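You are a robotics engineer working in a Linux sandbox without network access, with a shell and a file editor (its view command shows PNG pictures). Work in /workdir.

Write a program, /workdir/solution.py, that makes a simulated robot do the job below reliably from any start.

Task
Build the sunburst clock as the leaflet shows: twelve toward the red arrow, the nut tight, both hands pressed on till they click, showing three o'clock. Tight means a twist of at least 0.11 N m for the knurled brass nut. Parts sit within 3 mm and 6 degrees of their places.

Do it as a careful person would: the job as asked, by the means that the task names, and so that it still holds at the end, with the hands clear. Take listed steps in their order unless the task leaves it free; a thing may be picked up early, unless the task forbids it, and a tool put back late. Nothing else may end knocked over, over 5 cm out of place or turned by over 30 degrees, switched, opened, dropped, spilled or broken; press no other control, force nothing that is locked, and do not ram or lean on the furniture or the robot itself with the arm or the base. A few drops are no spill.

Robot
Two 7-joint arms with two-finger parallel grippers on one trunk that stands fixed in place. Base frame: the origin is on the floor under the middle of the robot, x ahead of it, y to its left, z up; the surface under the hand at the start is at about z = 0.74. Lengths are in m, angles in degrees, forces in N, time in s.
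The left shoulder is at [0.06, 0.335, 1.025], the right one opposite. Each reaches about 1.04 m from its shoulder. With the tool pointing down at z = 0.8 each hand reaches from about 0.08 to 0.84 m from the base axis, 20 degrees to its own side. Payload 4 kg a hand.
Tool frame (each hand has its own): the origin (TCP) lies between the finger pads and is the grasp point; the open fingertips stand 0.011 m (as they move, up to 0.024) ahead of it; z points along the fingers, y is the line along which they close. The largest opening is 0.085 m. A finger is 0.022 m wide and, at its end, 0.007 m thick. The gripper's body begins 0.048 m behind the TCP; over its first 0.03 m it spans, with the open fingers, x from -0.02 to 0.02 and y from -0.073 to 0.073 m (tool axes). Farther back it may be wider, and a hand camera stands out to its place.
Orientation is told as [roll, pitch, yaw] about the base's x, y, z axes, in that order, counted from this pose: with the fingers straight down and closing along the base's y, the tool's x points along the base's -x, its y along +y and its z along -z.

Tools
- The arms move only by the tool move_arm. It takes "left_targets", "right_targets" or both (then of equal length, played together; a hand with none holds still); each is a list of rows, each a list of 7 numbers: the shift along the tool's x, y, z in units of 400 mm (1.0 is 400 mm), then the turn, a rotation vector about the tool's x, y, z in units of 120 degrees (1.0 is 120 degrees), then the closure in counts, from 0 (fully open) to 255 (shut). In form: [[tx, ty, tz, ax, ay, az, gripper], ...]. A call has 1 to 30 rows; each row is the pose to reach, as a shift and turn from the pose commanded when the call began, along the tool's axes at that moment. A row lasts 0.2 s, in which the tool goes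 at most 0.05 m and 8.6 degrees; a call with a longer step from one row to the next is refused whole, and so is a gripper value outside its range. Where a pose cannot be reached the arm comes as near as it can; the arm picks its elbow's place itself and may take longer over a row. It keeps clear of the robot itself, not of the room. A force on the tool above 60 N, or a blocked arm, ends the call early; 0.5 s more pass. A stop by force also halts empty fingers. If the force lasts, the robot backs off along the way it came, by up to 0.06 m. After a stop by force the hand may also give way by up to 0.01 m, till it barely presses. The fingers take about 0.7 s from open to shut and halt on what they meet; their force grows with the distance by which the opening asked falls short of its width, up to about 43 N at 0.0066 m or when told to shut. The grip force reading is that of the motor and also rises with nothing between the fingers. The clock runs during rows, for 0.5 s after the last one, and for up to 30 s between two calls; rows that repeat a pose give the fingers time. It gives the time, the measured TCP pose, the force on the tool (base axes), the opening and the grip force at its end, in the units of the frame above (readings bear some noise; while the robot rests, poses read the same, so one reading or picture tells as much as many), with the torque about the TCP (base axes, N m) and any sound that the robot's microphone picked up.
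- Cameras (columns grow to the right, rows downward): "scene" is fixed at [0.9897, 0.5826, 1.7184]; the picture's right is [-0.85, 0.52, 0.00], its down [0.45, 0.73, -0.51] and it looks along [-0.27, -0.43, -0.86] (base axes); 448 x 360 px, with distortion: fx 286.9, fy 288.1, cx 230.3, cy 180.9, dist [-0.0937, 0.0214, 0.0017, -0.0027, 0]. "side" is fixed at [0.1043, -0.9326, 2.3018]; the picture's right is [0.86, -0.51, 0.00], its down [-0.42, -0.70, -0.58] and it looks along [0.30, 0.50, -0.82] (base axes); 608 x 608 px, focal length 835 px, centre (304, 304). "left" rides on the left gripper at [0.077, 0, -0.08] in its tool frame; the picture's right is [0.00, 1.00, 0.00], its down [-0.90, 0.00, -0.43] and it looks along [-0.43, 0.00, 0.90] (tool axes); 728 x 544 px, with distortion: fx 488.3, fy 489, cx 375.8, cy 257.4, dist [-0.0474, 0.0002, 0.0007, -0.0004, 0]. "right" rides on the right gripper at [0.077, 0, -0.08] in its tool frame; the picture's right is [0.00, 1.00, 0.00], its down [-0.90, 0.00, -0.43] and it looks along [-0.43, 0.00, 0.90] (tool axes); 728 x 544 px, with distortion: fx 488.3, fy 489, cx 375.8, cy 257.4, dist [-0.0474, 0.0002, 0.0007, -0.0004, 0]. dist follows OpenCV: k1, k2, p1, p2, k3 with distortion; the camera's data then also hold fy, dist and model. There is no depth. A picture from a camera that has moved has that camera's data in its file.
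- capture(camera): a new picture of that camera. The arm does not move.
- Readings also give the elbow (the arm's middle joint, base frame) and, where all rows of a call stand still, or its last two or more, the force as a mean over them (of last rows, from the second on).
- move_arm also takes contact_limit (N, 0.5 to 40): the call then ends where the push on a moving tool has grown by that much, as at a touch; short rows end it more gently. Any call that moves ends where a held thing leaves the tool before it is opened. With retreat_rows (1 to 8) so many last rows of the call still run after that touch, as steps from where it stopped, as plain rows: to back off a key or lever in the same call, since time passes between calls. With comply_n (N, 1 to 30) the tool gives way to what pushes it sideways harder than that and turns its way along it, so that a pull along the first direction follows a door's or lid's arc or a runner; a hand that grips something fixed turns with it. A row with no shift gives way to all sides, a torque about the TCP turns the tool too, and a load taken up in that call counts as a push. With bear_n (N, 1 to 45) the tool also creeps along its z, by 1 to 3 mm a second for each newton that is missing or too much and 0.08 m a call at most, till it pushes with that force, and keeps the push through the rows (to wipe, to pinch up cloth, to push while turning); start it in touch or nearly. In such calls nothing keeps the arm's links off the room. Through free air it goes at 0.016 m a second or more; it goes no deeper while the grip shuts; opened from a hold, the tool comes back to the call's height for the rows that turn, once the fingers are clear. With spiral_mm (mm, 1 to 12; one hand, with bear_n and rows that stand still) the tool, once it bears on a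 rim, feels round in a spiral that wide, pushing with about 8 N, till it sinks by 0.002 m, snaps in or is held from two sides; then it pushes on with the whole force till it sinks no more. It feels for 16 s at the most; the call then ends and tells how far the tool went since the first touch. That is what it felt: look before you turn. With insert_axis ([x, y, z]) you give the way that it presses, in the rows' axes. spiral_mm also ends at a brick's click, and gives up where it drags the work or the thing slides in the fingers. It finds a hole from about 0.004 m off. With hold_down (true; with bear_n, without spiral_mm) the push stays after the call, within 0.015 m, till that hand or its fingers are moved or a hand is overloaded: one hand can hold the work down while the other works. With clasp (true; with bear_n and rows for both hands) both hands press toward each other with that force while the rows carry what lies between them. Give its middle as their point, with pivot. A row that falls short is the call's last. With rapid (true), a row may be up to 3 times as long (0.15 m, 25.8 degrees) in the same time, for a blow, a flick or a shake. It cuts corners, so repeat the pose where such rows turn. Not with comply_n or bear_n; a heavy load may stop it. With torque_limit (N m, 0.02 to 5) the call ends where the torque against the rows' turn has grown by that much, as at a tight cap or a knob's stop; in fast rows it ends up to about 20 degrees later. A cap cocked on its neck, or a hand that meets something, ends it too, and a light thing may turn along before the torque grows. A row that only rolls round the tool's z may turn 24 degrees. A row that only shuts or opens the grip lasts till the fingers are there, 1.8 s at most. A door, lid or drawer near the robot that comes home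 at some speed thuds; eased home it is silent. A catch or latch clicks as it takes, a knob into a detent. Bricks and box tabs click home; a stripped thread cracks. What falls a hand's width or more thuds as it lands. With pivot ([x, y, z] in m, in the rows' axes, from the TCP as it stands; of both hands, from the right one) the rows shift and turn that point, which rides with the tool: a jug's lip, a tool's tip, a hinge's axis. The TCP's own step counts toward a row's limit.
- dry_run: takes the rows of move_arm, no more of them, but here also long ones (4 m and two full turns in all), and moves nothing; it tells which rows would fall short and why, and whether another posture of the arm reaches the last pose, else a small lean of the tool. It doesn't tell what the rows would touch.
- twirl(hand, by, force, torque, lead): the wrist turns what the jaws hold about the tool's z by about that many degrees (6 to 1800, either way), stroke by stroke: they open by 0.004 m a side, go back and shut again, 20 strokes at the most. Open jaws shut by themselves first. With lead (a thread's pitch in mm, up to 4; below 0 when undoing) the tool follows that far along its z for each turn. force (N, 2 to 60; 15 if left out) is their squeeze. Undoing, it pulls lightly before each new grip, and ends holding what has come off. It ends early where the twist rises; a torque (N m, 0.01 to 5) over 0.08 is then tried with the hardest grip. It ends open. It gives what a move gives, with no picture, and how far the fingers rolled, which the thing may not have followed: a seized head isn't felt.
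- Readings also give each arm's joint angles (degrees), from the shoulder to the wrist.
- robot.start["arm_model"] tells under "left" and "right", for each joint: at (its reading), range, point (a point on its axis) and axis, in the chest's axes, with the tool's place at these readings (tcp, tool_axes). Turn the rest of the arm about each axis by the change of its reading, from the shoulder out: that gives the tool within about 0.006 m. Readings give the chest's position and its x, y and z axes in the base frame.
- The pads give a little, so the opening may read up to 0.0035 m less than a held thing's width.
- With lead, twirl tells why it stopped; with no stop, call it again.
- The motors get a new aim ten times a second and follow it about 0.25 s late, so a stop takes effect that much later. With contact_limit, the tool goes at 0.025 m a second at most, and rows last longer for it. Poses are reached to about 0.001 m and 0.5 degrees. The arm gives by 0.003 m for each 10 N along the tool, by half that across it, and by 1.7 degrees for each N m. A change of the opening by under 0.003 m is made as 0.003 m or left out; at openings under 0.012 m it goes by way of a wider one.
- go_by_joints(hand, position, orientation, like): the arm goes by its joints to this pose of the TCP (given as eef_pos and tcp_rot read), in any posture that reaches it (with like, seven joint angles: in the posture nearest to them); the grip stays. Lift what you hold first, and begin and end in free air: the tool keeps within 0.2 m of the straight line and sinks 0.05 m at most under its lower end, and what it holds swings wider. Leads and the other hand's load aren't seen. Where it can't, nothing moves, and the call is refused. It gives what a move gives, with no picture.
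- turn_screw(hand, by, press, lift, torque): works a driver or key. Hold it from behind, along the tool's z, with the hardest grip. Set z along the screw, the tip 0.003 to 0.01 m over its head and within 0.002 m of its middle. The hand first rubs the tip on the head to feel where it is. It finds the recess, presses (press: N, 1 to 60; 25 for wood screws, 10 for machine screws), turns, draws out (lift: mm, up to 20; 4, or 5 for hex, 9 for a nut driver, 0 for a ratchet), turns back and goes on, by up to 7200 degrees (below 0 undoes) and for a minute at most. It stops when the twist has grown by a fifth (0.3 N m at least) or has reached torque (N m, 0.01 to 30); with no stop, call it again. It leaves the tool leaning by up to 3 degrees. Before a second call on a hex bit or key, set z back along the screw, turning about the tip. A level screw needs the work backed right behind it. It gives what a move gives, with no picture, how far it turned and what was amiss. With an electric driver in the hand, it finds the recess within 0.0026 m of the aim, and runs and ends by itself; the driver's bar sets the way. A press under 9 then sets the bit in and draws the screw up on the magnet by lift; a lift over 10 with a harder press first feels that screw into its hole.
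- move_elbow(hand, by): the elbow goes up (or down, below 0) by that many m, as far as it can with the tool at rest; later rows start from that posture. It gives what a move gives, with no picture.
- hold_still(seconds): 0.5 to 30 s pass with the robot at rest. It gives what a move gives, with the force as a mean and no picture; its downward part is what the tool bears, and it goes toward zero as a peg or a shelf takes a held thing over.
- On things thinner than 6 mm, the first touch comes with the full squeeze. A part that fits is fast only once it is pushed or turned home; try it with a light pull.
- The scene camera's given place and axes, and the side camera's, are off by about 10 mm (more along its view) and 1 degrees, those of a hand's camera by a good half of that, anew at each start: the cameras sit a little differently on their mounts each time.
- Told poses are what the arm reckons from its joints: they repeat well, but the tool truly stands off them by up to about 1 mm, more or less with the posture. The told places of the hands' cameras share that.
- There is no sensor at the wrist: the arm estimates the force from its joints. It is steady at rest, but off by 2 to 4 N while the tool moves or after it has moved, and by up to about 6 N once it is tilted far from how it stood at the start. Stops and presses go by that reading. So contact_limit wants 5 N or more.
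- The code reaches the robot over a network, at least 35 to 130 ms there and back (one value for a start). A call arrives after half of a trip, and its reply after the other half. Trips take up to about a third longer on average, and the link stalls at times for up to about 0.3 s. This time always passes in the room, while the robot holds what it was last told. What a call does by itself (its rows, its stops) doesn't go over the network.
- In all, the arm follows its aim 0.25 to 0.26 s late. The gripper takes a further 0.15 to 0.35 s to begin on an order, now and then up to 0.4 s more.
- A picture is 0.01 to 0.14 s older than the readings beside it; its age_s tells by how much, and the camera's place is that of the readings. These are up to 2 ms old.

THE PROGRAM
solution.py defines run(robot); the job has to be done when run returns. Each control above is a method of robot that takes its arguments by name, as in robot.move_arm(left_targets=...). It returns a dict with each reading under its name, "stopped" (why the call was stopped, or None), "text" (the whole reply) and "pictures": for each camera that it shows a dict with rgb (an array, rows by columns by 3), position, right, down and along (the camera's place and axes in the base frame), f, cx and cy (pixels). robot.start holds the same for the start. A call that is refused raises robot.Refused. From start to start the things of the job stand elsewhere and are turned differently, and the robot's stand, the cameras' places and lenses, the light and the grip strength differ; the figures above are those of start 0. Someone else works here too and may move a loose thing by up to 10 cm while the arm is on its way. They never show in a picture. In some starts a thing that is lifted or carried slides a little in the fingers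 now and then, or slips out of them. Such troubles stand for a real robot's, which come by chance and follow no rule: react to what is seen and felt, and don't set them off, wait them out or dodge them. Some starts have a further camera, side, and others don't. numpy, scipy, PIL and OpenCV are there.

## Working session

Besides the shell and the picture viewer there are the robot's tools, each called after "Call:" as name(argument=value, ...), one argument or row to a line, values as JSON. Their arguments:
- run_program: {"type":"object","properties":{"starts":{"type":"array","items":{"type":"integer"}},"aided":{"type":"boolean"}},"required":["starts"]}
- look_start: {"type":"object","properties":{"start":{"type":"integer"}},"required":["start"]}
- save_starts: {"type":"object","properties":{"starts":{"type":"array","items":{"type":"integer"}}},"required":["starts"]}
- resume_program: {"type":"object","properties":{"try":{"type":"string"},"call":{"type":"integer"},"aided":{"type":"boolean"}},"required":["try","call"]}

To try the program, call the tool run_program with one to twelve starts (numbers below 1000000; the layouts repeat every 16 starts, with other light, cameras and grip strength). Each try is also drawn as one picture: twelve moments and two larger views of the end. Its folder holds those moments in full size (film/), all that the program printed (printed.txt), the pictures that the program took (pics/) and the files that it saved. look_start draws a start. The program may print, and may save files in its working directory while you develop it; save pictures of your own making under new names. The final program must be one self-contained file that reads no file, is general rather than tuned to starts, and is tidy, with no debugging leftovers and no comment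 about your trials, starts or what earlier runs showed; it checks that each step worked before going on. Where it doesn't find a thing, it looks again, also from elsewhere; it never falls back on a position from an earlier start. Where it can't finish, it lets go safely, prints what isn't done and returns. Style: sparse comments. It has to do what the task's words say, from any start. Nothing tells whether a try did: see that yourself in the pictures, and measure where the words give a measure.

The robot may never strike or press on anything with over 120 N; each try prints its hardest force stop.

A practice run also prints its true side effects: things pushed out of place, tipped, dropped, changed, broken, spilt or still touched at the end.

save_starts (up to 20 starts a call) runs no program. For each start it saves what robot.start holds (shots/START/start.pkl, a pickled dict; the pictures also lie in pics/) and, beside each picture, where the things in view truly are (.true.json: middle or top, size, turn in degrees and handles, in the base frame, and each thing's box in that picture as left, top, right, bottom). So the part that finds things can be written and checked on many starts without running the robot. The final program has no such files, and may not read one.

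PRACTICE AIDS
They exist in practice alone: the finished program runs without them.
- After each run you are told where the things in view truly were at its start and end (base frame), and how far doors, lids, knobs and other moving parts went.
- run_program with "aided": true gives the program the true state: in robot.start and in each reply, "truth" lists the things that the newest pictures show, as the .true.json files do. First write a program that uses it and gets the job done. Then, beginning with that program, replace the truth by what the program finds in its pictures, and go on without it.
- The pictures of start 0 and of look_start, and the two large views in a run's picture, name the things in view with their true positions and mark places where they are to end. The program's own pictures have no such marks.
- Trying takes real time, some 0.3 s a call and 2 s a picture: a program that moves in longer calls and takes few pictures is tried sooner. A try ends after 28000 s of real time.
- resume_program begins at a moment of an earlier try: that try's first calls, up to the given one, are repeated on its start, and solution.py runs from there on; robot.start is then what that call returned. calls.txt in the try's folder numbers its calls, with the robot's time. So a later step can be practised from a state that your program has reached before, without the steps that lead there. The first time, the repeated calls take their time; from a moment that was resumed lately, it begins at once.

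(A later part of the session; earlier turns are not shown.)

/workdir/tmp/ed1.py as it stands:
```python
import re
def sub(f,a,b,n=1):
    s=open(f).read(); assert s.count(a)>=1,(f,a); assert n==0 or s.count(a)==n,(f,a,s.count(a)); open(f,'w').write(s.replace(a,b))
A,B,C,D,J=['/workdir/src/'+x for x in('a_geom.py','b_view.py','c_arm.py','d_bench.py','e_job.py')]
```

```bash
cd /workdir; sed -n 1,400p src/e_job.py
```

```text
# ---------------------------------------------------------------- handling

OVERVIEWS = (728, (420, 130), 480, 0), (610, (470, 260, 50), 380, -25), (830, (470, 260, 50), 400, 25)  # x, ys, distance, yaw
CLOSE_VIEWS = (260, -100, 0), (260, 0, 25), (260, 100, 0)
HUB_VIEWS = (300, 0, 25), (185, -140, 0), (260, -70, 10), (185, 0, 25), (260, 70, 10), (185, 140, 0)   # distance, turn, pitch


class Moved(Exception):
    """A part lies elsewhere than was planned for."""


class Missed(Trouble):
    """The fingers did not close on the part."""


class Plan:
    def __init__(self, cost=np.inf, thing=None, arm=None, grasp=None, opening=None, goal=None):
        self.cost, self.thing, self.arm, self.grasp, self.opening, self.goal = cost, thing, arm, grasp, opening, goal


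class Worker(Bench):
    """Looks at things, takes them up and sets them down."""

    def __init__(self, robot):
        super().__init__()
        self.link = Link(robot)
        self.arms = [Arm(self.link, 'left'), Arm(self.link, 'right')]
        self.seen_by = None

    def use(self, arm):
        for other in self.arms:
            if other is not arm and not other.parked:
                self.travel(other, other.rest_pose)
                other.raise_elbow()
                other.parked = True

    def travel(self, arm, goal, settle=0):
        """Up, across and down; a held part stays low, an empty hand clears everything."""
        start = arm.tool
        points = hand_points(arm.opening)
        level = self.table + 125
        if arm.held:
            points = np.vstack([points, place(arm.hold, arm.held.points())])
            level = min(start[2, 3], goal[2, 3])
        relief = self.relief(arm.held, ground=self.backdrop())
        for _ in range(30):
            up, over = [arm.reachable(raised(T, level - T[2, 3])) if T[2, 3] < level else T for T in (start, goal)]
            if relief.clearance(np.array([up, *arm.path(up, over, 8)]), points, 10).min() > 7:
                break
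            level += 6
        if up is not start:
            arm.go(up, step=25)
        if over is not goal:
            arm.go(over)
        arm.go(goal, settle=settle)

    def look_at(self, arm, target, distance, yaw, pitch=25):
        self.use(arm)
        self.travel(arm, arm.aim(CAMERA + distance * SIGHT, target, yaw, pitch), settle=3)
        arm.grip(OPEN)
        return arm.look()

    def tour(self, stops):
        """The views from those of the stops that can be reached."""
        views = []
        for stop in stops:
            with suppress(Trouble):
                views.append(self.look_at(*stop))
        return views

    def overview(self, x, ys, distance, yaw):
        return self.tour((arm, (x, y * arm.side, self.table), distance, yaw * arm.side) for arm in self.arms for y in ys)

    def prepare(self):
        """Finds the hub, sets the cameras right by it, and finds the parts."""
        views = []
        for places in OVERVIEWS:
            views += self.overview(*places)
            hubs = [found for view in views for found in view.search('hub', self.table + HUB_HEIGHT)]
            if hubs:
                break
        else:
            raise Trouble('the hub was not found')
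        self.hub = Thing('hub', max(hubs, key=lambda found: found[0])[1])
        close = self.circle(at(self.hub.T), HUB_VIEWS, self.arms[::-1])
        if len(close) < 9:
            raise Trouble('the hub could not be seen from enough sides')
        self.hub.T = calibrate(close, self.hub.T)
        self.table = self.hub.T[2, 3] - HUB_HEIGHT
        self.survey(views)

    def survey(self, views=()):
        for k, places in enumerate(OVERVIEWS):
            if k or not views:
                views = [*views, *self.overview(*places)]
            self.take_stock(views)
            self.look_closer()
            if not any(map(self.lacking, KIT)):
                break
        else:
            self.ghosts = []

    def circle(self, point, stops, arms):
        return self.tour((arm, point, distance, bearing(point - arm.shoulder) + turn, pitch)
                         for arm in arms for distance, turn, pitch in stops)

    def look_closer(self):
        """A part that fell may lie on or under something, where one view cannot tell its place."""
        for kind in sorted(self.taken):
            for thing in self.lying(kind):
                if kind in HANDS or self.near_others(thing, 30) and not (kind in HALF and self.in_slot(thing.T)):
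                    self.loose.remove(thing)
                    self.loose.append(self.seek(kind, at(thing.T)) or thing)
            if self.lacking(kind) and (thing := self.seek(kind)):
                self.loose.append(thing)

    def seek(self, kind, *points):
        """Looks for a part from three sides: at these points, where parts have slipped, and on the clock."""
        for point in [*points, *[point for arm in self.arms for point in arm.slips[-1:]], at(self.hub.T)]:
            point = np.array([*point[:2], self.table + 20])
            arm = min(self.arms, key=lambda arm: norm(point - arm.shoulder))
            if thing := self.find_fallen(self.circle(point, CLOSE_VIEWS, [arm]), kind, point):
                return thing

    def glance(self, arm, turn=0):
        return self.check_clock(self.look_at(arm, at(self.hub.T), 330, bearing(at(self.hub.T) - arm.shoulder) + turn))

    def inspect(self, arm):
        self.seen_by = None
        missing = self.glance(arm)
        if missing:
            missing &= self.glance(arm, 40 * arm.side)
        for key in missing:
            del self.fitted[key]
        self.fast -= missing
        self.seen_by = arm

    def choose(self, thing, goals, extra, approach, relief=None, best=None):
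        """The easiest way to take the thing to one of the goals, coming from the approach's side."""
        best = best or Plan()
        relief = relief or self.relief(thing)
        G, base = GRASPS['face down' if thing.face_down else thing.kind]
        width = WIDTH[thing.kind]
        picks, puts = thing.T @ G, goals[:, None] @ G
        holding = hand_points(width, width + 9)
        for arm in self.arms:
            cost = base + arm.strain(raised(picks, 20)) + extra[:, None]
            cost = cost + np.maximum(arm.strain(puts), arm.strain(moved(puts, approach)))
            used = cost.min(0) < best.cost
            room = np.zeros((2, len(G)))
            for k, (gap, fine) in enumerate(((18, 0), (9, 2))):
                room[k, used] = fine + relief.crowding(picks[used], hand_points(width, width + gap))
            cost += room.min(0)
            order = np.argsort(cost, None)
            for first in range(0, len(order), 150):
                i, j = np.unravel_index(order[first:first + 150], cost.shape)
                if not cost[i[0], j[0]] < best.cost:
                    break
                total = cost[i, j] + np.maximum(*[relief.crowding(moved(puts[i, j], share * np.array(approach)), holding)
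                                                  for share in (0, 0.8)])
                k = total.argmin()
                if total[k] < best.cost:
                    best = Plan(total[k], thing, arm, G[j[k]], width + (18, 9)[room[:, j[k]].argmin()], goals[i[k]])
        return best

    def free_places(self, thing):
        """Poses for a thing on the bare table outside the sunburst, with a cost for far or cramped ones."""
        free = np.uint8(self.bare & (self.relief(thing).z < self.table + 0.5))
        cv2.circle(free, [int(v) for v in (at(self.hub.T)[:2] - Relief.CORNER)[::-1]], 165, 0, -1)
        room = cv2.distanceTransform(free, cv2.DIST_L2, 5)[::15, ::15]
        size = norm(thing.points()[:, :2], axis=1).max()
        spots = np.argwhere(room > size + 8) * 15 + Relief.CORNER
        if not len(spots):
            raise Trouble('there is no room to set a part down')
        remote = np.min([norm(spots - arm.shoulder[:2], axis=1) for arm in self.arms], 0)
        cost = (sum(norm(spots - at(T)[:2], axis=1) for T in (thing.T, self.hub.T)) / 30 + np.maximum(remote - 700, 0) / 8
                + np.maximum(size + 40 - room[room > size + 8], 0) / 3)
        chosen = []
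        for k in np.argsort(cost):
            if len(chosen) < 24 and all(norm(spots[k] - spots[chosen], axis=1) > 50):
                chosen.append(k)
        return pose(*spots[chosen].T, self.level(thing.kind), yaw_of(thing.T)), cost[chosen]

    def reach_for(self, plan):
        """Brings the open fingers round a part; a loose one gets a last look first."""
        thing, arm = plan.thing, plan.arm
        self.use(arm)
        arm.raise_elbow()
        planned = thing.T @ plan.grasp
        self.travel(arm, arm.reachable(raised(planned, 75)), settle=3)
        if thing in self.loose and not thing.caught:
            arm.grip(max(plan.opening, 50))
            if not (self.find_again(arm.look(), thing, 25)
                    or self.find_again(self.look_at(arm, at(thing.T), 280, heading(planned)), thing, 115)):
                self.ghosts.append(thing)
                raise Trouble(f'a part is not where it was ({NAMES[thing.kind]})')
        T = thing.T @ plan.grasp
        if norm(at(T) - at(planned)) > 6 or abs(wrap(heading(T) - heading(planned))) > 12:
            raise Moved()
        arm.grip(plan.opening)
        self.lower(arm, T)
        return T

    def lower(self, arm, T):
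        if norm((at(arm.tool) - at(T))[:2]) > 10:
            self.travel(arm, arm.reachable(raised(T, 75)))
        arm.go(arm.reachable(raised(T, 28), 5))
        for height in (8, 0):
            arm.move(raised(T, height), step=5, contact_limit=8)
            if arm.tool[2, 3] > T[2, 3] + height + 2.5:
                raise Trouble('the fingers met something on the way down')

    def take(self, plan):
        thing, arm = plan.thing, plan.arm
        T = self.reach_for(plan)
        arm.grip(0)
        if abs(arm.opening - WIDTH[thing.kind]) > 2.5:
            raise Missed(f'the grip missed ({NAMES[thing.kind]})')
        arm.held = thing
        arm.hold = moved(inv(plan.grasp), at(inv(arm.tool) @ T) * (1, 0, 1))
        self.taken.add(thing.kind)
        if thing in self.loose:
            self.loose.remove(thing)
        if thing.caught and thing.T[2, 3] < self.level(thing.kind) + 1:
            self.draw_out(arm)

    def draw_out(self, arm):
        """Slides the held part over the table, the shortest way out from under whatever hangs over it."""
        relief, thing, start = self.relief(), arm.held, raised(arm.tool, 1)
        ways = shifts(range(1, 160, 5))
        free = relief.clearance(ways @ start, hand_points(arm.opening), 1) > 0
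        free = np.logical_and.accumulate(free.reshape(-1, 24)).ravel()
        for way in ways[free & (relief.clearance(ways @ thing.T, thing.points(), 4) > -4)][:1]:
            arm.move(way @ start, step=8, contact_limit=10)

    def carry(self, arm, goal):
        """Takes the held part to a pose in free air, and sees how it lies in the fingers there."""
        self.travel(arm, arm.reachable(goal @ inv(arm.hold), 5), settle=3)
        if arm.held.kind != 'bezel' and not arm.held.caught:  # the ring centres itself between the pads
            hold = self.find_held(arm.look(), arm.held.kind, arm.hold)
            if hold is None:
                raise Trouble(f'a part slid in the fingers ({NAMES[arm.held.kind]})')
            arm.hold = hold

    def let_go(self, arm):
        thing, arm.held = arm.held, None
        thing.T = arm.tool @ arm.hold
        arm.grip(WIDTH[thing.kind] + 9)
        arm.rise(30)
        return thing

    def put_aside(self, thing, key, onward):
        """Moves a part that is meant for the key's place to where onward(thing) costs the least."""
        start, relief, plan = thing.T, self.relief(thing), Plan()
        turn = wrap(yaw_of(self.home(key)) - yaw_of(start))
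        for spot, cost in zip(*self.free_places(thing)):
            for T in spot @ pose(yaw=[turn, turn / 2, 0] if thing.kind in (*HALF, *HANDS) else [0]):
                cost_there = cost + 30 * (norm(at(T) - at(start)) < 40 and abs(wrap(yaw_of(T) - yaw_of(start))) < 20)
                way = self.choose(thing, T[None], np.array([cost_there]), (0, 0, 15), relief)
                if way.cost < plan.cost:
                    thing.T = T
                    way.cost += min(onward(thing), 80)
                    thing.T = start
                    plan = min(plan, way, key=lambda plan: plan.cost)
        if not plan.arm and thing.caught:
            return self.drag(thing)
        if not plan.arm:
            self.ghosts.append(thing)
            raise Trouble(f'a part is out of reach ({NAMES[thing.kind]})')
        self.take(plan)
        self.carry(plan.arm, raised(plan.goal, 12))
        plan.arm.move(raised(plan.goal, -1.5) @ inv(plan.arm.hold), step=4, contact_limit=6)
        self.loose.append(self.let_go(plan.arm))

    def turn_over(self, thing):
        """Tips a hand that lies face down past the upright and lets it go just over the table."""
        spots, cost = self.free_places(thing)
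        height, yaw = grid((22, 26, 30), range(0, 360, 30))
        goals = spots[:8, None] @ pose(0, 0, height, yaw, 0, -116)
        plan = self.choose(thing, goals.reshape(-1, 4, 4), (cost[:8, None] + height).ravel(), (0, 0, 15))
        if not plan.arm:  # it goes best from an open place, with the blade crosswise
            return self.put_aside(thing, 'red', lambda part: 80 * abs(cos(yaw_of(part.T))))
        self.take(plan)
        self.carry(plan.arm, raised(plan.goal, 15))
        plan.arm.move(plan.goal @ inv(plan.arm.hold), step=4, contact_limit=8)
        self.let_go(plan.arm)

    def drag(self, thing):
        """Draws a part that cannot be gripped into the open, with the shut fingertips on its top."""
        relief, points = self.relief(thing), thing.points()
        spots = np.unique(np.round(place(thing.T, points)[:, :2] / 5), axis=0) * 5
        tips = (pose(*spots.T)[:, None] @ pose(yaw=np.arange(0, 360, 20)) @ DOWN).reshape(-1, 4, 4)
        tips[:, 2, 3] -= Relief([thing], 0).clearance(tips, box((-9, 9), (-5, 5), (tip_z(0),) * 2, 2), 0)
        tips = tips[np.isfinite(relief.crowding(tips, hand_points(0)))]
        ways = shifts((12, 25, 45, 70))
        room = sum(relief.clearance(ways @ thing.T, points, margin) > -4 for margin in (2, 10, 20, 30))
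        for way in ways[np.argsort(norm(at(ways), axis=1) / 50 - room)]:
            free = np.min([relief.clearance(moved(tips, at(way) * share), hand_points(0), 2) for share in np.arange(0, 1.1, 0.2)], 0) > 0
            for arm in self.arms:
                cost = arm.strain(tips) + arm.strain(way @ tips) + norm(at(tips) - at(thing.T), axis=1) / 5
                if np.isfinite(cost[free]).any():
                    T = tips[free][cost[free].argmin()]
                    self.use(arm)
                    self.travel(arm, arm.reachable(raised(T, 75)))
                    arm.grip(0)
                    self.lower(arm, raised(T, 2))
                    arm.bear(6, 5)
                    arm.move(way @ arm.tool, step=4)
                    return arm.rise(45)
        raise Trouble(f'a part is stuck ({NAMES[thing.kind]})')

    def shove(self, arm, lane, start, end, height):
        """Runs the shut fingertips along the x of a pose, at that height over the table."""
        way = [(start, 0, 90), (start, 0, height), (end, 0, height), (start, 0, height + 15), (start, 0, 90)]
        over, low, pushed, *back = [arm.aim(np.array([0, 0, tip_z(0)]), point, yaw_of(lane))
                                    for point in place(lane, np.subtract(way, (0, 0, lane[2, 3] - self.table)))]
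        self.travel(arm, over)
        arm.grip(0)
        for T in (low, pushed):
            arm.move(T, step=5, contact_limit=12)
        for T in back:
            arm.go(T, step=15)

    def put_away(self, arm):
        """Lays the held part on a free place, however it may hang in the fingers."""
        thing = arm.held
        poses, cost = self.free_places(thing)
        T = arm.reachable(poses[np.argmin(cost + arm.strain(poses @ inv(arm.hold)))] @ inv(arm.hold))
        slant = np.array([0, 0, 60]) + 50 * thing.T[:3, 0] * (thing.kind in HALF)  # so that a drooping cap needn't slide
        arm.rise(max(self.table + 140 - arm.tool[2, 3], 5))
        arm.go(arm.reachable(moved(T, slant + (0, 0, self.table + 80 - T[2, 3]))))
        arm.go(arm.reachable(moved(T, slant)))
        for _ in range(2):
            arm.move(T, step=5, contact_limit=7)
        self.let_go(arm)

    def free_hands(self):
        for arm in self.arms:
            if arm.held and arm.held not in self.fitted.values():
                with suppress(Trouble):
                    self.put_away(arm)
            if arm.held or arm.tool[2, 3] < self.table + 125:
                arm.held = None
                arm.ease_off()
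                arm.grip(np.clip(arm.opening + 9, 20, OPEN))
                arm.rise(45)


# ---------------------------------------------------------------- the job

TORQUE = 0.15  # N m; the margin over 0.11 covers the error of the arm's reading
PIN_GAP = 7.5  # between the fingertips that press a hand
STANDOFF = 6   # of a ray from its hole, as it comes down
LANE = 179     # from the shaft to the leaflet's foot, for a long ray to get by


class Job(Worker):
    """Each step does one piece of work per call, and tells when nothing is left for it to do."""

    def __init__(self, robot):
        super().__init__(robot)
        self.pushed = []   # a ray that still seems to stand out after a push hangs differently in its hole
        self.thread = 6.3  # turns that are sure to bring the nut down

    def make_room(self):
        rays = [Thing(kind, self.home(hole)) for hole, kind in RAY_FOR.items() if hole not in self.fitted]
        near = self.beneath(rays, 14)
        for thing in self.loose:
            if thing.kind in SEAT and rays:
                if thing in near or self.plan_part(thing).cost < 30 < self.plan_part(thing, rays).cost:
                    self.put_aside(thing, thing.kind, lambda part: self.plan_part(part, rays).cost)
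                    return False
        return True

    def clear_lane(self):
        """Where the leaflet stands in the far ray's way, it is eased back a little and the hub yields the rest."""
        lane = max((self.hub.T @ pose(yaw=hole) for hole in HOLES['long']), key=lambda T: T[0, 0])
        arm = min(self.arms, key=lambda arm: norm(at(lane) - arm.shoulder))

        def measure():
            self.note_bare(self.look_at(arm, at(lane @ pose(110, 0, -HUB_HEIGHT)), 300, yaw_of(lane)))
            return self.bare_length(lane)

        if self.bare_length(lane) < LANE and 100 < (gap := measure()) < LANE:
            self.shove(arm, lane, max(gap - 15, 98), min(gap + 42, LANE) + 3, 12)
            if gap + 20 < (gap := measure()) < LANE - 2:
                self.shove(arm, lane, 100, 84 - (LANE - gap), 24)
            self.inspect(arm)

    def add_rays(self, kind):
        for hole in HOLES[kind]:
            if hole in self.fitted and (hole not in self.fast or self.misfit(hole)[0, 3] > 1 + 2 * self.pushed.count(hole)):
                self.push_home(hole)
                return False
        plans = {hole: self.plan_ray(self.lying(kind), hole) for hole in HOLES[kind] if hole not in self.fitted}
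        possible = [hole for hole in plans if plans[hole].arm]
        if possible:
            hole = max(possible, key=lambda hole: plans[hole].cost)
```

```bash
cd /workdir; sed -n 400,770p src/e_job.py; cat dev/log.py
```

```text
            hole = max(possible, key=lambda hole: plans[hole].cost)
            self.insert(plans[hole], hole)
        elif plans and not self.lying(kind):
            raise Trouble(f'a part was not found ({NAMES[kind]})')
        elif plans and self.make_room():
            in_way = self.beneath([Thing(kind, self.home(hole)) for hole in plans], 4)
            self.shift_ray(min(in_way or self.lying(kind), key=lambda ray: norm(at(ray.T) - at(self.hub.T))))
        return not plans

    def shift_ray(self, ray):
        hole = next(hole for hole in HOLES[ray.kind] if hole not in self.fitted)
        self.put_aside(ray, hole, lambda ray: self.plan_ray([ray], hole).cost)

    def plan_ray(self, rays, hole):
        home = self.home(hole)
        roll, short = grid(range(-45, 46, 5), (0, 6, 11))
        out = home[:3, 0] * (HOLE_DEPTH + STANDOFF)
        best, way = Plan(), np.array([home, moved(home, out)])
        in_way = {*self.beneath([Thing(RAY_FOR[hole], home)], 4)}
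        for ray in sorted(rays, key=lambda t: norm(at(t.T) - at(home))):
            if in_way <= {ray} and self.relief(ray, self.hub).clearance(way, ray.points(), 2).min() > 0.5:
                # Rays that the sunburst will stand over go first.
                delay = min(norm(place(ray.T, ray.points()) - at(self.hub.T), axis=1).min(), 230) / 12
                best = self.choose(ray, home @ pose(short, roll=roll), delay + np.minimum(short, 1) * 5 + short / 2, out, best=best)
        return best

    def insert(self, plan, hole):
        arm = plan.arm
        in_hole = inv(self.home(hole)) @ plan.goal
        if self.seen_by is not arm:
            self.inspect(arm)
        self.take(plan)
        goal = self.home(hole) @ in_hole
        depth = HOLE_DEPTH - in_hole[0, 3]

        def tool_at(deep):
            return goal @ pose(depth - deep) @ inv(arm.hold)

        def push(deep):
            arm.move(tool_at(deep), step=3, settle=2)
            return arm.read('contact_force') @ goal[:3, 0]

        self.carry(arm, raised(goal @ pose(depth + STANDOFF), 14))
        arm.move(tool_at(-STANDOFF), step=5, contact_limit=8)
        if norm(at(arm.tool) - at(tool_at(-STANDOFF))) > 3:
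            raise Trouble('a ray met something in front of its hole')
        free = push(-1)
        self.used.add(hole)
        if all(push(deep) - free > 3.5 for deep in (7, 13)):
            arm.move(tool_at(-STANDOFF), step=5)
            self.used.discard(hole)
            raise Trouble('a ray missed its hole')
        self.fitted[hole] = arm.held
        arm.move(tool_at(depth + 3), step=4, settle=1)
        if depth > HOLE_DEPTH - 1:
            self.fast.add(hole)
        self.let_go(arm)
        self.inspect(arm)
        self.expect(hole)

    def expect(self, key):
        if key not in self.fitted:
            raise Trouble(f'a part did not stay in its place ({NAMES[RAY_FOR.get(key, key)]})')

    def push_home(self, hole):
        out = max(self.misfit(hole)[0, 3] + 1.5, 0)
        inward = -self.home(hole)[:3, 0]
        ray = Thing(RAY_FOR[hole], self.home(hole) @ pose(out))
        plan = self.choose(ray, self.home(hole)[None], np.zeros(1), (0, 0, 0), self.relief(self.fitted[hole]))
        if not plan.arm:
            raise Trouble('a ray cannot be pushed home')
        self.fitted[hole] = ray
        try:
            self.take(plan)
        except Missed:
            del self.fitted[hole]
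            self.used.discard(hole)
            self.fast.discard(hole)
            raise
        plan.arm.move(moved(plan.arm.tool, (out + 3.5) * inward), step=3, settle=1)
        self.fast.add(hole)
        self.pushed.append(hole)
        self.let_go(plan.arm)
        self.inspect(plan.arm)

    def plan_part(self, thing, more=()):
        turns = np.zeros(1) if thing.kind in HANDS else np.arange(-180, 180, 15)  # a hand may snap fast at once
        extra = np.minimum(np.abs(turns), 1) * 2 + np.abs(turns) / 90 if thing.kind in POINTS_TO else 0 * turns
        relief = self.relief(thing, more=more)
        above = 20 if thing.kind == 'bezel' else PIN_TOP + 4 - LOOSE[thing.kind]
        return self.choose(thing, self.home(thing.kind) @ pose(yaw=turns), extra, (0, 0, above), relief)

    def put_on(self, kind):
        if not self.lying(kind):
            raise Trouble(f'a part was not found ({NAMES[kind]})')
        thing = self.lying(kind)[0]
        plan = self.plan_part(thing)
        if plan.cost > 40:
            self.put_aside(thing, kind, lambda part: self.plan_part(part).cost)
            return
        arm = plan.arm
        turn = inv(self.home(kind)) @ plan.goal
        if self.seen_by is not arm:
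            self.inspect(arm)
        self.take(plan)
        self.seat(arm, self.home(kind) @ turn)

    def seat(self, arm, goal):
        kind = arm.held.kind
        above = 12 if kind == 'bezel' else PIN_TOP + 2 - LOOSE[kind]
        self.carry(arm, raised(goal, above + 12))
        T = goal @ inv(arm.hold)
        for height in (8, 4, 0):  # each short descent takes out what the joints' friction left of the last
            arm.move(raised(T, above + height), step=5, settle=1)
        for width in (2, 2, 4, 4):
            arm.move(raised(T, -1.5), step=4, contact_limit=5)
            if self.clicked(kind) or arm.tool[2, 3] < T[2, 3] + 2:
                break
            arm.bear(9, 3, spiral_mm=width)
            T = moved(T, (at(arm.tool) - at(T)) * (1, 1, 0))
        else:
            raise Trouble(f'a part did not go on ({NAMES[kind]})')
        self.fitted[kind] = arm.held
        self.let_go(arm)
        self.inspect(arm)
        self.expect(kind)

    def turn(self, kind):
        """Grips a part on the shaft and turns it toward its place, as far as one grip allows."""
        thing, error = self.fitted[kind], -yaw_of(self.misfit(kind))
        shares = np.array([1, 1 / 2, 1 / 3, 1 / 4] if abs(error) > 30 else [1])
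        thing.T = self.home(kind) @ pose(yaw=-error)
        plan = self.choose(thing, thing.T @ pose(yaw=error * shares), 3 / shares, (0, 0, 0))
        if not plan.arm:
            raise Trouble(f'a part cannot be turned ({NAMES[kind]})')
        arm = plan.arm
        self.take(plan)
        twist = wrap(heading(arm.tool) - bearing(arm.to_wrist(arm.tool)))
        by = wrap(twist + yaw_of(plan.goal) - yaw_of(thing.T)) - twist
        parts = int(abs(by) / 200) + 1
        for _ in range(parts):
            steps = arm.arc(at(thing.T), by / parts, int(abs(by) / parts / 8) + 1)
            arm.play(steps + steps[-1:])
        self.let_go(arm)
        self.clicked(kind)
        self.inspect(arm)

    def add_dial(self):
        if 'dial' not in self.fitted:
            self.put_on('dial')
        elif abs(yaw_of(self.misfit('dial'))) > 2 and 'nut' not in self.fitted:
            self.turn('dial')
        else:
            return True

    def add_bezel(self):
        if 'bezel' not in self.fitted:
            self.put_on('bezel')
        elif norm(at(self.misfit('bezel'))) > 2.5:
            bezel = self.fitted['bezel']
            plan = self.plan_part(bezel)
            if not plan.arm:
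                raise Trouble('the bezel cannot be set right')
            self.take(plan)
            del self.fitted['bezel']
            self.seat(plan.arm, plan.goal)
        else:
            return True

    def add_nut(self):
        askew = abs(yaw_of(self.misfit('dial'))) > 4 and 'red' not in self.fitted
        if self.lying('nut'):
            self.put_on('nut')
        elif askew and 'nut' in self.fast:
            self.loosen()
        elif askew:
            self.turn('dial')
        elif 'nut' not in self.fast:
            self.screw()
        else:
            return True

    def plan_strokes(self, nut):
        """The most upright grip from which an arm can turn the nut, and how far a stroke goes."""
        for pitch, stroke in [(0, 276)] + [(p, s) for p in (3, 5, 8, 12, 16, 20, 25) for s in (96, 72)]:
            for arm in sorted(self.arms, key=lambda arm: norm(at(nut.T) - arm.shoulder)):
                turns = bearing(at(nut.T) - arm.shoulder) - yaw_of(nut.T) + np.array([0.5, 0, -0.5]) * stroke
                G = raised(boss_grasp('nut', turns, pitch), 1.5)  # clear of the dial, which would turn along
                if np.isfinite(arm.strain(nut.T @ G)).all():
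                    return Plan(0, nut, arm, G[0], 38, nut.T), stroke
        raise Trouble('the nut is out of reach')

    def grip_nut(self):
        """Feels for the nut with the fingertips at the height of its seat; tells the arm and its stroke."""
        nut = self.fitted['nut'] = Thing('nut', self.hub.T @ pose(z=SEAT['nut']))
        plan, stroke = self.plan_strokes(nut)
        if self.seen_by is not plan.arm:
            self.inspect(plan.arm)
        self.reach_for(plan)
        plan.arm.grip(0)
        if abs(plan.arm.opening - WIDTH['nut']) > 2.5:
            del self.fitted['nut']
            raise Trouble('the nut is not on the shaft')
        return plan.arm, stroke

    def screw(self):
        arm, stroke = self.grip_nut()
        for turns in (self.thread, 1.5, 1.5, 1.5):
            for _ in range(int(np.ceil(turns * 360 / stroke))):
                self.spin(arm, -stroke)
            self.twist(arm, -30, 0.4)  # the fingers slip before this
            if self.twist(arm, -30, TORQUE) and self.twist(arm, -30, TORQUE):
                self.fast.add('nut')
                break
        arm.rise(30)
        self.inspect(arm)

    def loosen(self):
        arm, _ = self.grip_nut()
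        for _ in range(4):
            self.twist(arm, 30, 0.6)
        self.fast.discard('nut')
        self.thread = 0.7
        arm.rise(30)
        self.inspect(arm)

    def spin(self, arm, by):
        """One stroke with a light grip, which slips once the nut is down."""
        start, steps = arm.tool, arm.arc(at(self.hub.T), by, 12)
        light, free = counts(WIDTH['nut'] - 4), counts(WIDTH['nut'] + 9)
        if stopped := arm.play([STILL, *steps, steps[-1], steps[-1], *steps[-2::-1], STILL], [light] * 14 + [free] * 13):
            arm.play([STILL], [free])
            if 'left the tool' not in stopped:
                raise Trouble('the nut could not be turned')
            arm.go(start)

    def twist(self, arm, by, torque):
        """One stroke with the hardest grip; tells whether the nut withstood that torque."""
        start = arm.tool
        arm.grip(0)
        stopped = arm.play(arm.arc(at(self.hub.T), by, 10), torque_limit=torque)
        arm.grip(WIDTH['nut'] + 9)
        arm.go(start)
        return bool(stopped)

    def clicked(self, kind):
        """Tells whether a hand is fast, going by the last sound that it made."""
        if self.link.sound and kind in HANDS:
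            (self.fast.add if self.link.sound == 'snap' else self.fast.discard)(kind)
        self.link.sound = None
        return kind in self.fast

    def add_hand(self, kind):
        if kind not in self.fitted:
            self.put_on(kind)
        elif kind == 'red' and 'black' in self.fitted:
            return True
        elif abs(yaw_of(self.misfit(kind))) > (5 if kind in self.fast else 2.5):
            self.turn(kind)
        elif not self.clicked(kind):
            self.press(kind)
        else:
            return True

    def press(self, kind):
        """Presses a hand home with the fingertips, one on each side of the pin."""
        turn, pitch = grid(range(0, 360, 15), (0, 3, 6, 9, 12, 16, 20, 25))
        G = fingers_at(8, turn, pitch, PIN_GAP, 9 * (pitch > 0))
        poses = self.home(kind) @ G
        # A loaded arm creeps outward, so the gap between the fingertips should run that way.
        costs = np.array([arm.strain(poses) + pitch / 2 + 2 * (arm is not self.seen_by)
                          + 3 * np.abs(sin(heading(poses) - bearing(arm.to_wrist(poses)))) for arm in self.arms])
        if np.isinf(costs.min()):
            raise Trouble('the shaft is out of reach')
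        i, j = np.unravel_index(costs.argmin(), costs.shape)
        arm = self.arms[i]
        if self.seen_by is not arm:
            self.inspect(arm)
        T = self.home(kind) @ G[j]
        self.travel(arm, arm.reachable(raised(T, 40)))
        arm.grip(PIN_GAP)
        self.lower(arm, raised(T, 2))
        for force in (26, 38):
            arm.bear(force, 10)
            if self.clicked(kind):
                break
        arm.ease_off()
        arm.grip(30)  # once they touch the pin, the fingers shut on it
        arm.rise(25)
        self.inspect(arm)
        if kind not in self.fast:
            raise Trouble(f'a hand did not click ({NAMES[kind]})')

    def recover(self):
        """After a mishap: finds everything again and lays what is caught back on the bare table."""
        self.free_hands()
        arm = self.seen_by or self.arms[0]
        for _ in range(4):
            self.glance(arm)  # a fitted part that it lacks may only be hidden under a fallen one
            self.survey()
            caught = [thing for thing in self.loose if thing.caught]
            if not caught:
                return self.inspect(arm)
            thing = max(caught, key=lambda thing: thing.T[2, 3])
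            if thing.kind in HALF:
                self.shift_ray(thing)
            elif thing.face_down:
                self.turn_over(thing)
            else:
                self.put_aside(thing, thing.kind, lambda part: self.plan_part(part).cost)
        raise Trouble('a fallen part is not free yet')

    def work(self, step, *arguments):
        failures, upset = 0, False
        for _ in range(30):
            try:
                if upset:
                    self.recover()
                    upset = False
                if step(*arguments):
                    return
            except Moved:
                pass
            except Trouble as trouble:
                failures, upset = failures + 1, True
                if failures > 7:
                    raise
                print('Trying again:', trouble)
        raise Trouble('a step made no headway')

    def build(self):
        self.prepare()
        self.work(self.make_room)
        with suppress(Trouble):
            self.clear_lane()
        self.free_hands()
        steps = [(self.add_rays, 'long'), (self.add_rays, 'short'), (self.add_dial,), (self.add_bezel,),
                 (self.add_nut,), (self.add_hand, 'red'), (self.add_hand, 'black')]
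        for step in steps * 2:  # the second round mends what the first has disturbed
            self.work(*step)

    def undone(self):
        faults = []
        for key in [*RAY_FOR, *SEAT]:
            name = NAMES[RAY_FOR.get(key, key)]
            if key not in self.fitted:
                faults.append(f'{name}: not in place')
            elif key not in self.fast and key not in ('dial', 'bezel'):
                faults.append(f'{name}: not home')
            elif key in POINTS_TO and abs(yaw_of(self.misfit(key))) > 6:
                faults.append(f'{name}: turned wrong')
        return list(dict.fromkeys(faults))


def run(robot):
    job = Job(robot)
    try:
        job.build()
    except Trouble as trouble:
        print('Stopped:', trouble)
    with suppress(Trouble):
        job.free_hands()
    with suppress(Trouble):
        job.use(None)
    faults = job.undone()
    print('Not done: ' + '; '.join(faults) if faults else 'The clock is built.')


import pickle, traceback, builtins


class Log:
    def __init__(self):
        self.lines, self.shots, self.job, self.stack = [], [], None, []

    def now(self):
        if not self.job: return 0
        return self.job.link.reply['time_s']

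    def attach(self, robot):
        log = self
        init = Worker.__init__
        def made(job, robot):
            init(job, robot); log.job = job
        Worker.__init__ = made
        vinit = View.__init__
        def seen(v, picture, camera, tool, opening):
            vinit(v, picture, camera, tool, opening)
            j = log.job; arm = [a for a in j.arms if a.camera is camera][0]
            pic = dict(picture); pic['rgb'] = cv2.imencode('.png', np.asarray(pic['rgb']))[1]
            log.shots.append(dict(tag=log.stack[-1] if log.stack else '', arm=arm.name, pic=pic, tool=tool, opening=opening, truth=None, time=log.now(),
                                  held=arm.held and (arm.held.kind, arm.hold.copy()), world=log.world(), error=camera.error.copy(), tint=camera.tint))
            log.lines.append('      shot %d %s' % (len(log.shots) - 1, log.shots[-1]['tag']))
        View.__init__ = seen
        call = Link.call
        log.calls = 0
        def called(link, name, **a):
            r = call(link, name, **a)
            extra = [l for l in r['text'].split('\n') if 'heard' in l or 'spiral' in l or 'first touch' in l]
            if r['stopped'] or extra: log.lines.append('      %.0f %s %s' % (log.now(), str(r['stopped'])[:110], extra))
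            return r
        Link.call = called
        go = Arm.go
        def went(arm, goal, **o):
            try: go(arm, goal, **o)
            except Trouble as t:
                miss = inv(arm.tool) @ goal
                print('  go', arm.name, at(goal).round(), round(heading(goal)), round(tilt(goal)), 'miss', at(miss).round(1), rotvec(miss).round(1), arm.read('joint angles').round())

                raise
        Arm.go = went
        move = Arm.move
        log.forces = []
        def moving(arm, goal, **o):
            before = arm.tool
            r = move(arm, goal, **o)
            if log.stack[-1:] == ['insert'] and arm.held and o.get('settle'):
                T = arm.tool @ arm.hold
                log.forces.append('%.1f(%.1f)' % (arm.read('contact_force') @ T[:3, 0], (at(arm.tool) - at(goal)) @ T[:3, 0]))
            if log.stack[-1:] == ['seat'] and arm.held: log.forces.append('%.1f,%.1f,%.1f' % tuple(at(arm.tool) - at(goal)))
            if log.stack[-1:] == ['shove']: print('     shove', at(arm.tool).round(), round(tilt(arm.tool)), arm.read('contact_force').round(1))
            return r
        Arm.move = moving
        for name in ('overview', 'prepare', 'inspect', 'reach_for', 'carry', 'insert', 'seat', 'turn', 'screw', 'push_home', 'put_aside', 'put_away', 'drag', 'turn_over', 'press', 'loosen', 'twist', 'take_stock', 'find_again', 'shove', 'bare_length'):
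            self.trace(name)

    def world(self):
        j = self.job
        return j.hub and dict(hub=j.hub.T.copy(), loose=[(t.kind, t.T) for t in j.loose], fitted={k: (t.kind, t.T) for k, t in j.fitted.items()}, fast=set(j.fast), table=j.table)

    def trace(self, name):
        f = getattr(Job, name); log = self
        def g(job, *a, **k):
            p = a[0] if a else None
            if name == 'reach_for':
                T = p.thing.T @ p.grasp
                print('%4.0f take %s %s c%.0f %s %.0f/%.0f' % (log.now(), p.thing.kind, p.arm.name[0], p.cost, at(p.thing.T).round().astype(int), tilt(T), tilt(p.goal @ p.grasp)))
            elif name in ('insert', 'turn', 'screw', 'loosen', 'push_home', 'put_aside', 'put_away', 'press', 'drag', 'turn_over'):
                print('%4.0f' % log.now(), name, *[x for x in a if isinstance(x, (str, int))])
            if name == 'carry': hold = p.hold
            if name == 'find_again': before = a[1].T
            if name == 'twist': h0 = heading(p.tool); grip = Arm.grip; marks = []; p.grip = lambda o: (marks.append((round(float(wrap(heading(p.tool) - h0))), float(p.read('grasp_force')), float(p.read('moment')[2]))), grip(p, o))
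            log.stack.append(name)
            try: r = f(job, *a, **k)
            finally:
                log.stack.pop()
                if name == 'seat': print('     seat', *log.forces); log.forces.clear()
            if name == 'bare_length': print('     lane', r)
            if name == 'insert': print('     forces', *log.forces); log.forces.clear()
            if name == 'carry': print('     held', (at(p.hold) - at(hold)).round(1), round(float(tilt(inv(hold) @ p.hold)), 1))
            if name == 'twist': del p.grip; print('     twist', a[2], marks[0][2], marks[-1], r)
            if name == 'find_again': print('     again', r, (at(a[1].T) - at(before)).round(1), round(float(wrap(yaw_of(a[1].T) - yaw_of(before))), 1))
            if name == 'prepare': print('     cams', *[x.camera.error.round(1) for x in job.arms], 'hub', at(job.hub.T).round(1))
            if name == 'take_stock': print('     stock', *['%s%s' % (t.kind, at(t.T).round().astype(int)) for t in job.loose], 'lacking', [k for k in KIT if job.lacking(k)])
            if name == 'inspect':
                print('     hub', at(job.hub.T)[:2].round(1), '%.1f' % yaw_of(job.hub.T),
                      *['%s:%.1f' % (key, job.misfit(key)[0, 3] if key in RAY_FOR else norm(at(job.misfit(key))[:2]) if key in ('bezel', 'nut') else yaw_of(job.misfit(key))) for key in job.fitted])
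            return r
        setattr(Job, name, g)

    def dump(self):
        import resource; self.lines.append('peak MB %d' % (resource.getrusage(resource.RUSAGE_SELF).ru_maxrss // 1024))
        open('log.txt', 'w').write('\n'.join(self.lines) + '\n')
        pickle.dump(self.shots, open('shots.pkl', 'wb'))


LOG = Log(); QUIET = False


def print(*a):
    line = ' '.join(str(x) for x in a)
    LOG.lines.append(line)
    if line.startswith(('Trying', 'Not done', 'Stopped', 'The clock', '!')) and not (QUIET and line.startswith('Trying')): builtins.print(round(LOG.now()), line)


_run = run


def run(robot):
    LOG.attach(robot)
    try:
        (globals().get('experiment') or _run)(robot)
    except Exception:
        print('! crash', traceback.format_exc()[-900:])
    finally:
        LOG.dump()
```

```bash
cd /workdir; cat dev/fallen.py; cat dev/data.py; ls runs | tail -12; ls tmp | tail -60 | tr '\n' ' '; cat tmp/f9.py
```

```text
exec(open('/workdir/dev/data.py').read())
_cache={}
def case(run,start,i):
    if (run,start) not in _cache: _cache.clear(); _cache[run,start]=load(run,start)
    S,cams=_cache[run,start]; f=S[i]['fallen']
    b=bench_of(dict(world=f['world'])); V=[view_of(s,cams) for s in S[i-f['n']+1:i+1]]
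    return b,V,f
def crop(v,things,c,r=90,sc=2):
    im=overlay(v,things,sc=sc); u=(v.pixel(np.array([c],float))[0]*sc).astype(int); r*=sc
    im=cv2.copyMakeBorder(im,r,r,r,r,cv2.BORDER_CONSTANT); u=np.clip(u,0,(im.shape[1]-2*r,im.shape[0]-2*r))
    return im[u[1]:u[1]+2*r,u[0]:u[0]+2*r]
import sys,pickle,glob,time,os
for f in ('src/a_geom.py','src/b_view.py','src/d_bench.py'): exec(open('/workdir/'+f).read())
def from_truth(t):
    n=t['name']; c=np.array(t['centre'])*1000; a=t['yaw']+90
    if 'hub' in n: return Thing('hub',pose(*c,a))
    if 'rest' in n: return Thing('long rest' if t['size'][1]>0.08 else 'short rest',pose(c[0],c[1],c[2]-9,a))
    if 'ray' in n: return Thing(n.split()[0],pose(c[0],c[1],757.5 if abs(c[2]-758)<1 else c[2],a))
    if 'dial' in n: return Thing('dial',pose(c[0],c[1],t['foot_top_z'][0]*1000,a))
    if 'bezel' in n: return Thing('bezel',pose(c[0],c[1],c[2]-6,a))
    if 'nut' in n: return Thing('nut',pose(c[0],c[1],c[2]-4,a))
    if 'red' in n: return Thing('red',pose(c[0],c[1],c[2]-4,a-90)@pose(-13.7))
    if 'black' in n: return Thing('black',pose(c[0],c[1],c[2]-4,a)@pose(-21.7))
RUNS={int(p.split('start')[1]):p for p in sorted(glob.glob('/workdir/runs/020_start*')+glob.glob('/workdir/runs/022_start*'))}
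def shots(run):
    return pickle.load(open((RUNS[run] if isinstance(run,int) else run)+'/shots.pkl','rb'))
def pic_of(s):
    p=dict(s['pic']); p['rgb']=cv2.imdecode(p['rgb'],1); return p
def view_of(s,cams=None):
    return View(pic_of(s),cams[s['arm']] if cams else Camera(),s['tool'],s['opening'])
def cams_of(r,S,calibrated=True):
    cams={a:Camera() for a in ('left','right')}
    for s in S[:4]: view_of(s,cams)
    if calibrated:
        for a in cams: cams[a].error=MOUNTS[r,a]
    return cams
def things_of(s): return [t for t in map(from_truth,s['truth'] or []) if t]
def bgr(a): return np.clip(a,0,255).astype(np.uint8)[:,:,::-1].copy()
def mont(ims,cols,path,scale=1):
    h=max(i.shape[0] for i in ims); w=max(i.shape[1] for i in ims)
    rows=(len(ims)+cols-1)//cols
    M=np.zeros((rows*h,cols*w,3),np.uint8)
    for k,i in enumerate(ims):
        if i.ndim==2: i=np.dstack([i]*3)
        M[k//cols*h:k//cols*h+i.shape[0],k%cols*w:k%cols*w+i.shape[1]]=i
    if scale!=1: M=cv2.resize(M,None,fx=scale,fy=scale,interpolation=cv2.INTER_AREA if scale<1 else cv2.INTER_CUBIC)
    cv2.imwrite(path,M)
def overlay(v,things,grip=False,sc=1,col=(0,255,0),im=None):
    if im is None: im=cv2.resize(bgr(v.rgb),None,fx=sc,fy=sc,interpolation=cv2.INTER_CUBIC)
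    def hull(P,col):
        uv=(v.pixel(P)+0.5)*sc-0.5
        if np.abs(uv).max()>1e4: return
        cv2.polylines(im,[(cv2.convexHull(np.ascontiguousarray(uv,np.float32))*16).astype(np.int32)],True,col,1,cv2.LINE_AA,4)
    for t in things:
        for c,P in SHAPES[t.kind]: hull(place(t.T,P),col)
    if grip:
        for P in gripper(v.opening): hull(place(v.tool,P),(0,255,255))
    return im
MOUNTS=pickle.load(open('/workdir/dev/mounts.pkl','rb')) if os.path.exists('/workdir/dev/mounts.pkl') else {}
def start_view(i,a):
    import json
    st=pickle.load(open(f'/workdir/shots/{i}/start.pkl','rb')); r,p,y=st[a+'_tcp_rot']
    tool=pose(*1000*np.array(st[a+'_eef_pos']),y,0,p)@pose(roll=r)@pose(yaw=180)@DOWN
    t=json.load(open(f'/workdir/shots/{i}/pics/000_{a}.true.json')); t=t if isinstance(t,list) else t['things']
    return View(st['pictures'][a],Camera(),tool,85.2),[x for x in map(from_truth,t) if x]

def err(kind,T,true):
    dy=wrap(yaw_of(T)-yaw_of(true))
    if 'rest' in kind: dy=wrap(2*dy)/2
    if kind in('nut','bezel'): dy=0
    return np.r_[at(T)-at(true),dy]
def bench_of(s):
    b=Bench(); w=s['world']; b.table=w['table']; b.hub=Thing('hub',w['hub'].copy()); b.loose=[Thing(k,T.copy()) for k,T in w['loose']]
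    b.fitted={key:Thing(k,T.copy()) for key,(k,T) in w['fitted'].items()}; b.fast=set(w['fast']); return b
def table(R,names='dx dy dz dyaw'):
    for k in R:
        a=np.array(R[k],float); e=a[:,:4]; d=norm(e[:,:2],axis=1); w=d.argmax()
        print('%-10s n%3d'%(k,len(a)),'mean',e.mean(0),'sd',e.std(0),'xy90/max',np.percentile(d,(90,100)),'at',a[w,4:].astype(int),'yawmax %.1f'%np.abs(e[:,3]).max(),a[np.abs(e[:,3]).argmax(),4:].astype(int))
import collections
np.set_printoptions(precision=2,suppress=True,linewidth=200)
def load(run,start):
    S=pickle.load(open(f'/workdir/runs/{run}_start{start}/shots.pkl','rb')); cams={a:Camera() for a in('left','right')}
    for s in S:
        cams[s['arm']].error=s['error']; cams[s['arm']].tint=s['tint']
    return S,cams
051_start1007
052_start1001
053_start1004
054_start1007
055_start1007
056_start1007
057_start1000
057_start1003
057_start1006
057_start1009
057_start1010
057_start1013
c6.png c6.py c7.png c7.py c8.png c8.py creep.py e1.py e2.py e3.py e4.py e5.py e6.py e7.py ed.py ed1.py end.py f1.py f2.py f3.py f4.py f5.py f6.py f7.py f8.py f9.py fallen0.pkl fallen1.pkl g1.txt g2.txt h1.py o1.txt o2.txt p1.py p1.txt p2.py p2.txt p3.py p4.py p5.py p6.py p7.py p8.py peek.py src_025 src_031 src_041 src_049 src_050 src_057 stats.pkl t.py t2.py x.py x1.py x2.py x3.py x4.py x5.py xx.py exec(open('tmp/ed1.py').read())
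sub(B, """def locate(views, kind, heights, covers, area):
    \"\"\"The pose, at any slant, on which views from several sides agree best, and the share of its outline that they show.\"\"\"
    seeds = [view.slide(T, heights) for view in views for z in heights[5::35] for _, T in view.search(kind, z, covers, area, 0.5)]
    if not seeds:
        return 0, None
""", """def locate(views, kind, table, covers, area):
    \"\"\"The pose, at any height and slant, on which views from several sides agree; None if there is none.\"\"\"
    seeds = [view.slide(T, table + np.arange(65.0)) for view in views for z in (5, 40)
             for _, T in view.search(kind, table + z, covers, area, 0.5)]
    if not seeds:
        return None
""")
sub(B, """        DEBUG.append((roll, score.max(), [np.round(view.agreement(SHAPES[kind], T, covers), 2) for view in views]))
""", "")
sub(B, """    return max(map(fit, (0, 180, 90, -90) if kind in HANDS else (0,)), key=lambda found: found[0])
""", """    agreement, T = max(map(fit, (0, 180, 90, -90) if kind in HANDS else (0,)), key=lambda found: found[0])
    return T if agreement > 0.36 else None
""")
sub(C, """        self.held = self.hold = None
""", """        self.held = self.hold = None
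        self.slips = []  # where a part left the fingers
""")
sub(C, """            lost, self.held = self.held, None
""", """            lost, self.held = self.held, None
            self.slips.append(at(self.tool) * (1, 1, 0))
""")
s = open(J).read()
a, b = s.index("    def look_closer("), s.index("    def glance(")
s = s[:a] + '''    def look_closer(self):
        """A part that fell may lie on or under something, where one view cannot tell its place."""
        for kind in sorted(self.taken):
            for thing in self.lying(kind):
                if kind in HANDS or self.near_others(thing, 30) and not (kind in HALF and self.in_slot(thing.T)):
                    self.loose.remove(thing)
                    self.loose.append(self.seek(kind, at(thing.T)) or thing)
            if self.lacking(kind) and (thing := self.seek(kind)):
                self.loose.append(thing)

    def seek(self, kind, *points):
        """Looks for a part from three sides: at these points, where parts have slipped, and on the clock."""
        for point in [*points, *[point for arm in self.arms for point in arm.slips[-1:]], at(self.hub.T)]:
            point = np.array([*point[:2], self.table + 20])
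            arm = min(self.arms, key=lambda arm: norm(point - arm.shoulder))
            if thing := self.find_fallen(self.circle(point, CLOSE_VIEWS, [arm]), kind, point):
                return thing

''' + s[b:]
open(J, 'w').write(s)
sub(C, "self.slips.append(at(self.tool) * (1, 1, 0))", "self.slips.append(at(self.tool))")
sub(D, "def find_fallen(self, views, kind, point, within):", "def find_fallen(self, views, kind, point):")
sub(D, "[(c - within, c + within) for c in point[:2]])", "[(c - 170, c + 170) for c in point[:2]])")
```

```bash
cd /workdir; cat dev/drops2.py dev/dropsum.py; ls -t tmp/*.py | head -5
```

```text
import os, random
QUOTA = dict(long=1, short=1, dial=1, bezel=1, nut=3, red=3, black=3)
WORD = dict(long='long gold', short='short brown', dial='dial', bezel='bezel', nut='nut', red='red hand', black='black hand')


def inject(robot):
    rng = random.Random(os.urandom(8)); state = dict(truth=[])
    play = Arm.play
    def p(a, steps, closures=None, **o):
        kind = a.held and a.held.kind
        if kind and QUOTA[kind] and closures is None and not o and 'carry' in LOG.stack and 'put_aside' not in LOG.stack:
            where = [at(a.tool @ turned(s[3:], s[:3]) @ a.hold) for s in steps]
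            R = [norm((w - at(LOG.job.hub.T))[:2]) for w in where]
            ok = [k for k in range(1, len(steps) - 3) if 15 < R[k] < 190 and norm((where[k] - where[k - 1])[:2]) > 3]
            if ok and rng.random() < (0.5 if kind in HALF else 1):
                k = rng.choice(ok)
                QUOTA[kind] -= 1
                held, a.held = a.held, None
                k0 = max(k - 1, 0); some = list(steps[:k + 3])
                play(a, some, [255] * k0 + [counts(WIDTH[kind] + 7)] * (len(some) - k0))
                a.held = held
                print('  drop', kind, where[k].round(), 'R %.0f' % R[k])
                return play(a, [STILL], [255])
        return play(a, steps, closures, **o)
    Arm.play = p
    def look(a):
        r = robot.capture(camera=a.name); state['truth'] = r.get('truth', []) + state['truth'][:60]
        v = View(r['pictures'][a.name], a.camera, a.tool, a.opening); LOG.shots[-1]['truth'] = r.get('truth'); return v
    Arm.look = look
    ff = Job.find_fallen
    def f(job, views, kind, point, within=170):
        n = len(LOG.shots); r = ff(job, views, kind, point)
        T = [t for s in LOG.shots[n - len(views):] for t in s['truth'] or [] if WORD[kind] in t['name']]
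        T = [t for t in T if not any(norm(1000 * np.array(t['centre']) - at(f.T)) < 8 for f in job.fitted.values() if f.kind in HALF)]
        T = sorted(T, key=lambda t: norm(1000 * np.array(t['centre'][:2]) - point[:2]))[:1]
        LOG.shots[-1]['fallen'] = dict(n=len(views), kind=kind, point=point, within=within, world=LOG.world(), true=T, found=r and r.T)
        P = r and np.vstack(r.solids())
        print('  fallen#%d' % (n - 1), kind, within, 'true', *[((1000 * np.array(t['centre'])).round().astype(int).tolist(), t['yaw']) for t in T],
              'seen', r and (((P.min(0) + P.max(0)) / 2).round().astype(int).tolist(), round(float(tilt(r.T))), 'C' * bool(r.caught) + 'D' * r.face_down))
        return r
    Job.find_fallen = f
    draw = Job.draw_out
    def d(job, arm):
        T = arm.tool; draw(job, arm); print('     drawn', (at(arm.tool) - at(T)).round())
    Job.draw_out = d


def experiment(robot):
    inject(robot)
    _run(robot)
QUIET = True
import sys,re
# one line a drop: what followed until the next drop
for s in sys.argv[2:]:
    print('==',s)
    out=[];cur=None
    for l in open(f'/workdir/runs/{sys.argv[1]}_start{s}/log.txt'):
        l=l.strip()
        if l.startswith('drop'):
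            kind=l.split()[1]; cur=[' '.join(l.split()[1:2]+l.split()[-2:])]; out.append(cur)
        elif cur is None: continue
        elif l.startswith('fallen') and l.split()[1]==kind:
            m=re.match(r'fallen(#\d+) \w+ (\d+) true (.*)seen (.*)',l)
            cur.append(m[1]+re.sub(r"[()\[\],']|np\.\w+",'',m[3]+'> '+m[4]).replace('.0',''))
        elif re.match(r'\d+ (put_aside|drag|turn_over|put_away)',l): cur.append(l.split()[1])
        elif l.startswith('Trying') and 'slipped from' not in l: cur.append('!'+l[14:34])
    for c in out: print(' | '.join(c[:8]),'...' *(len(c)>8))
tmp/f9.py
tmp/t.py
tmp/f8.py
tmp/xx.py
tmp/f7.py
```

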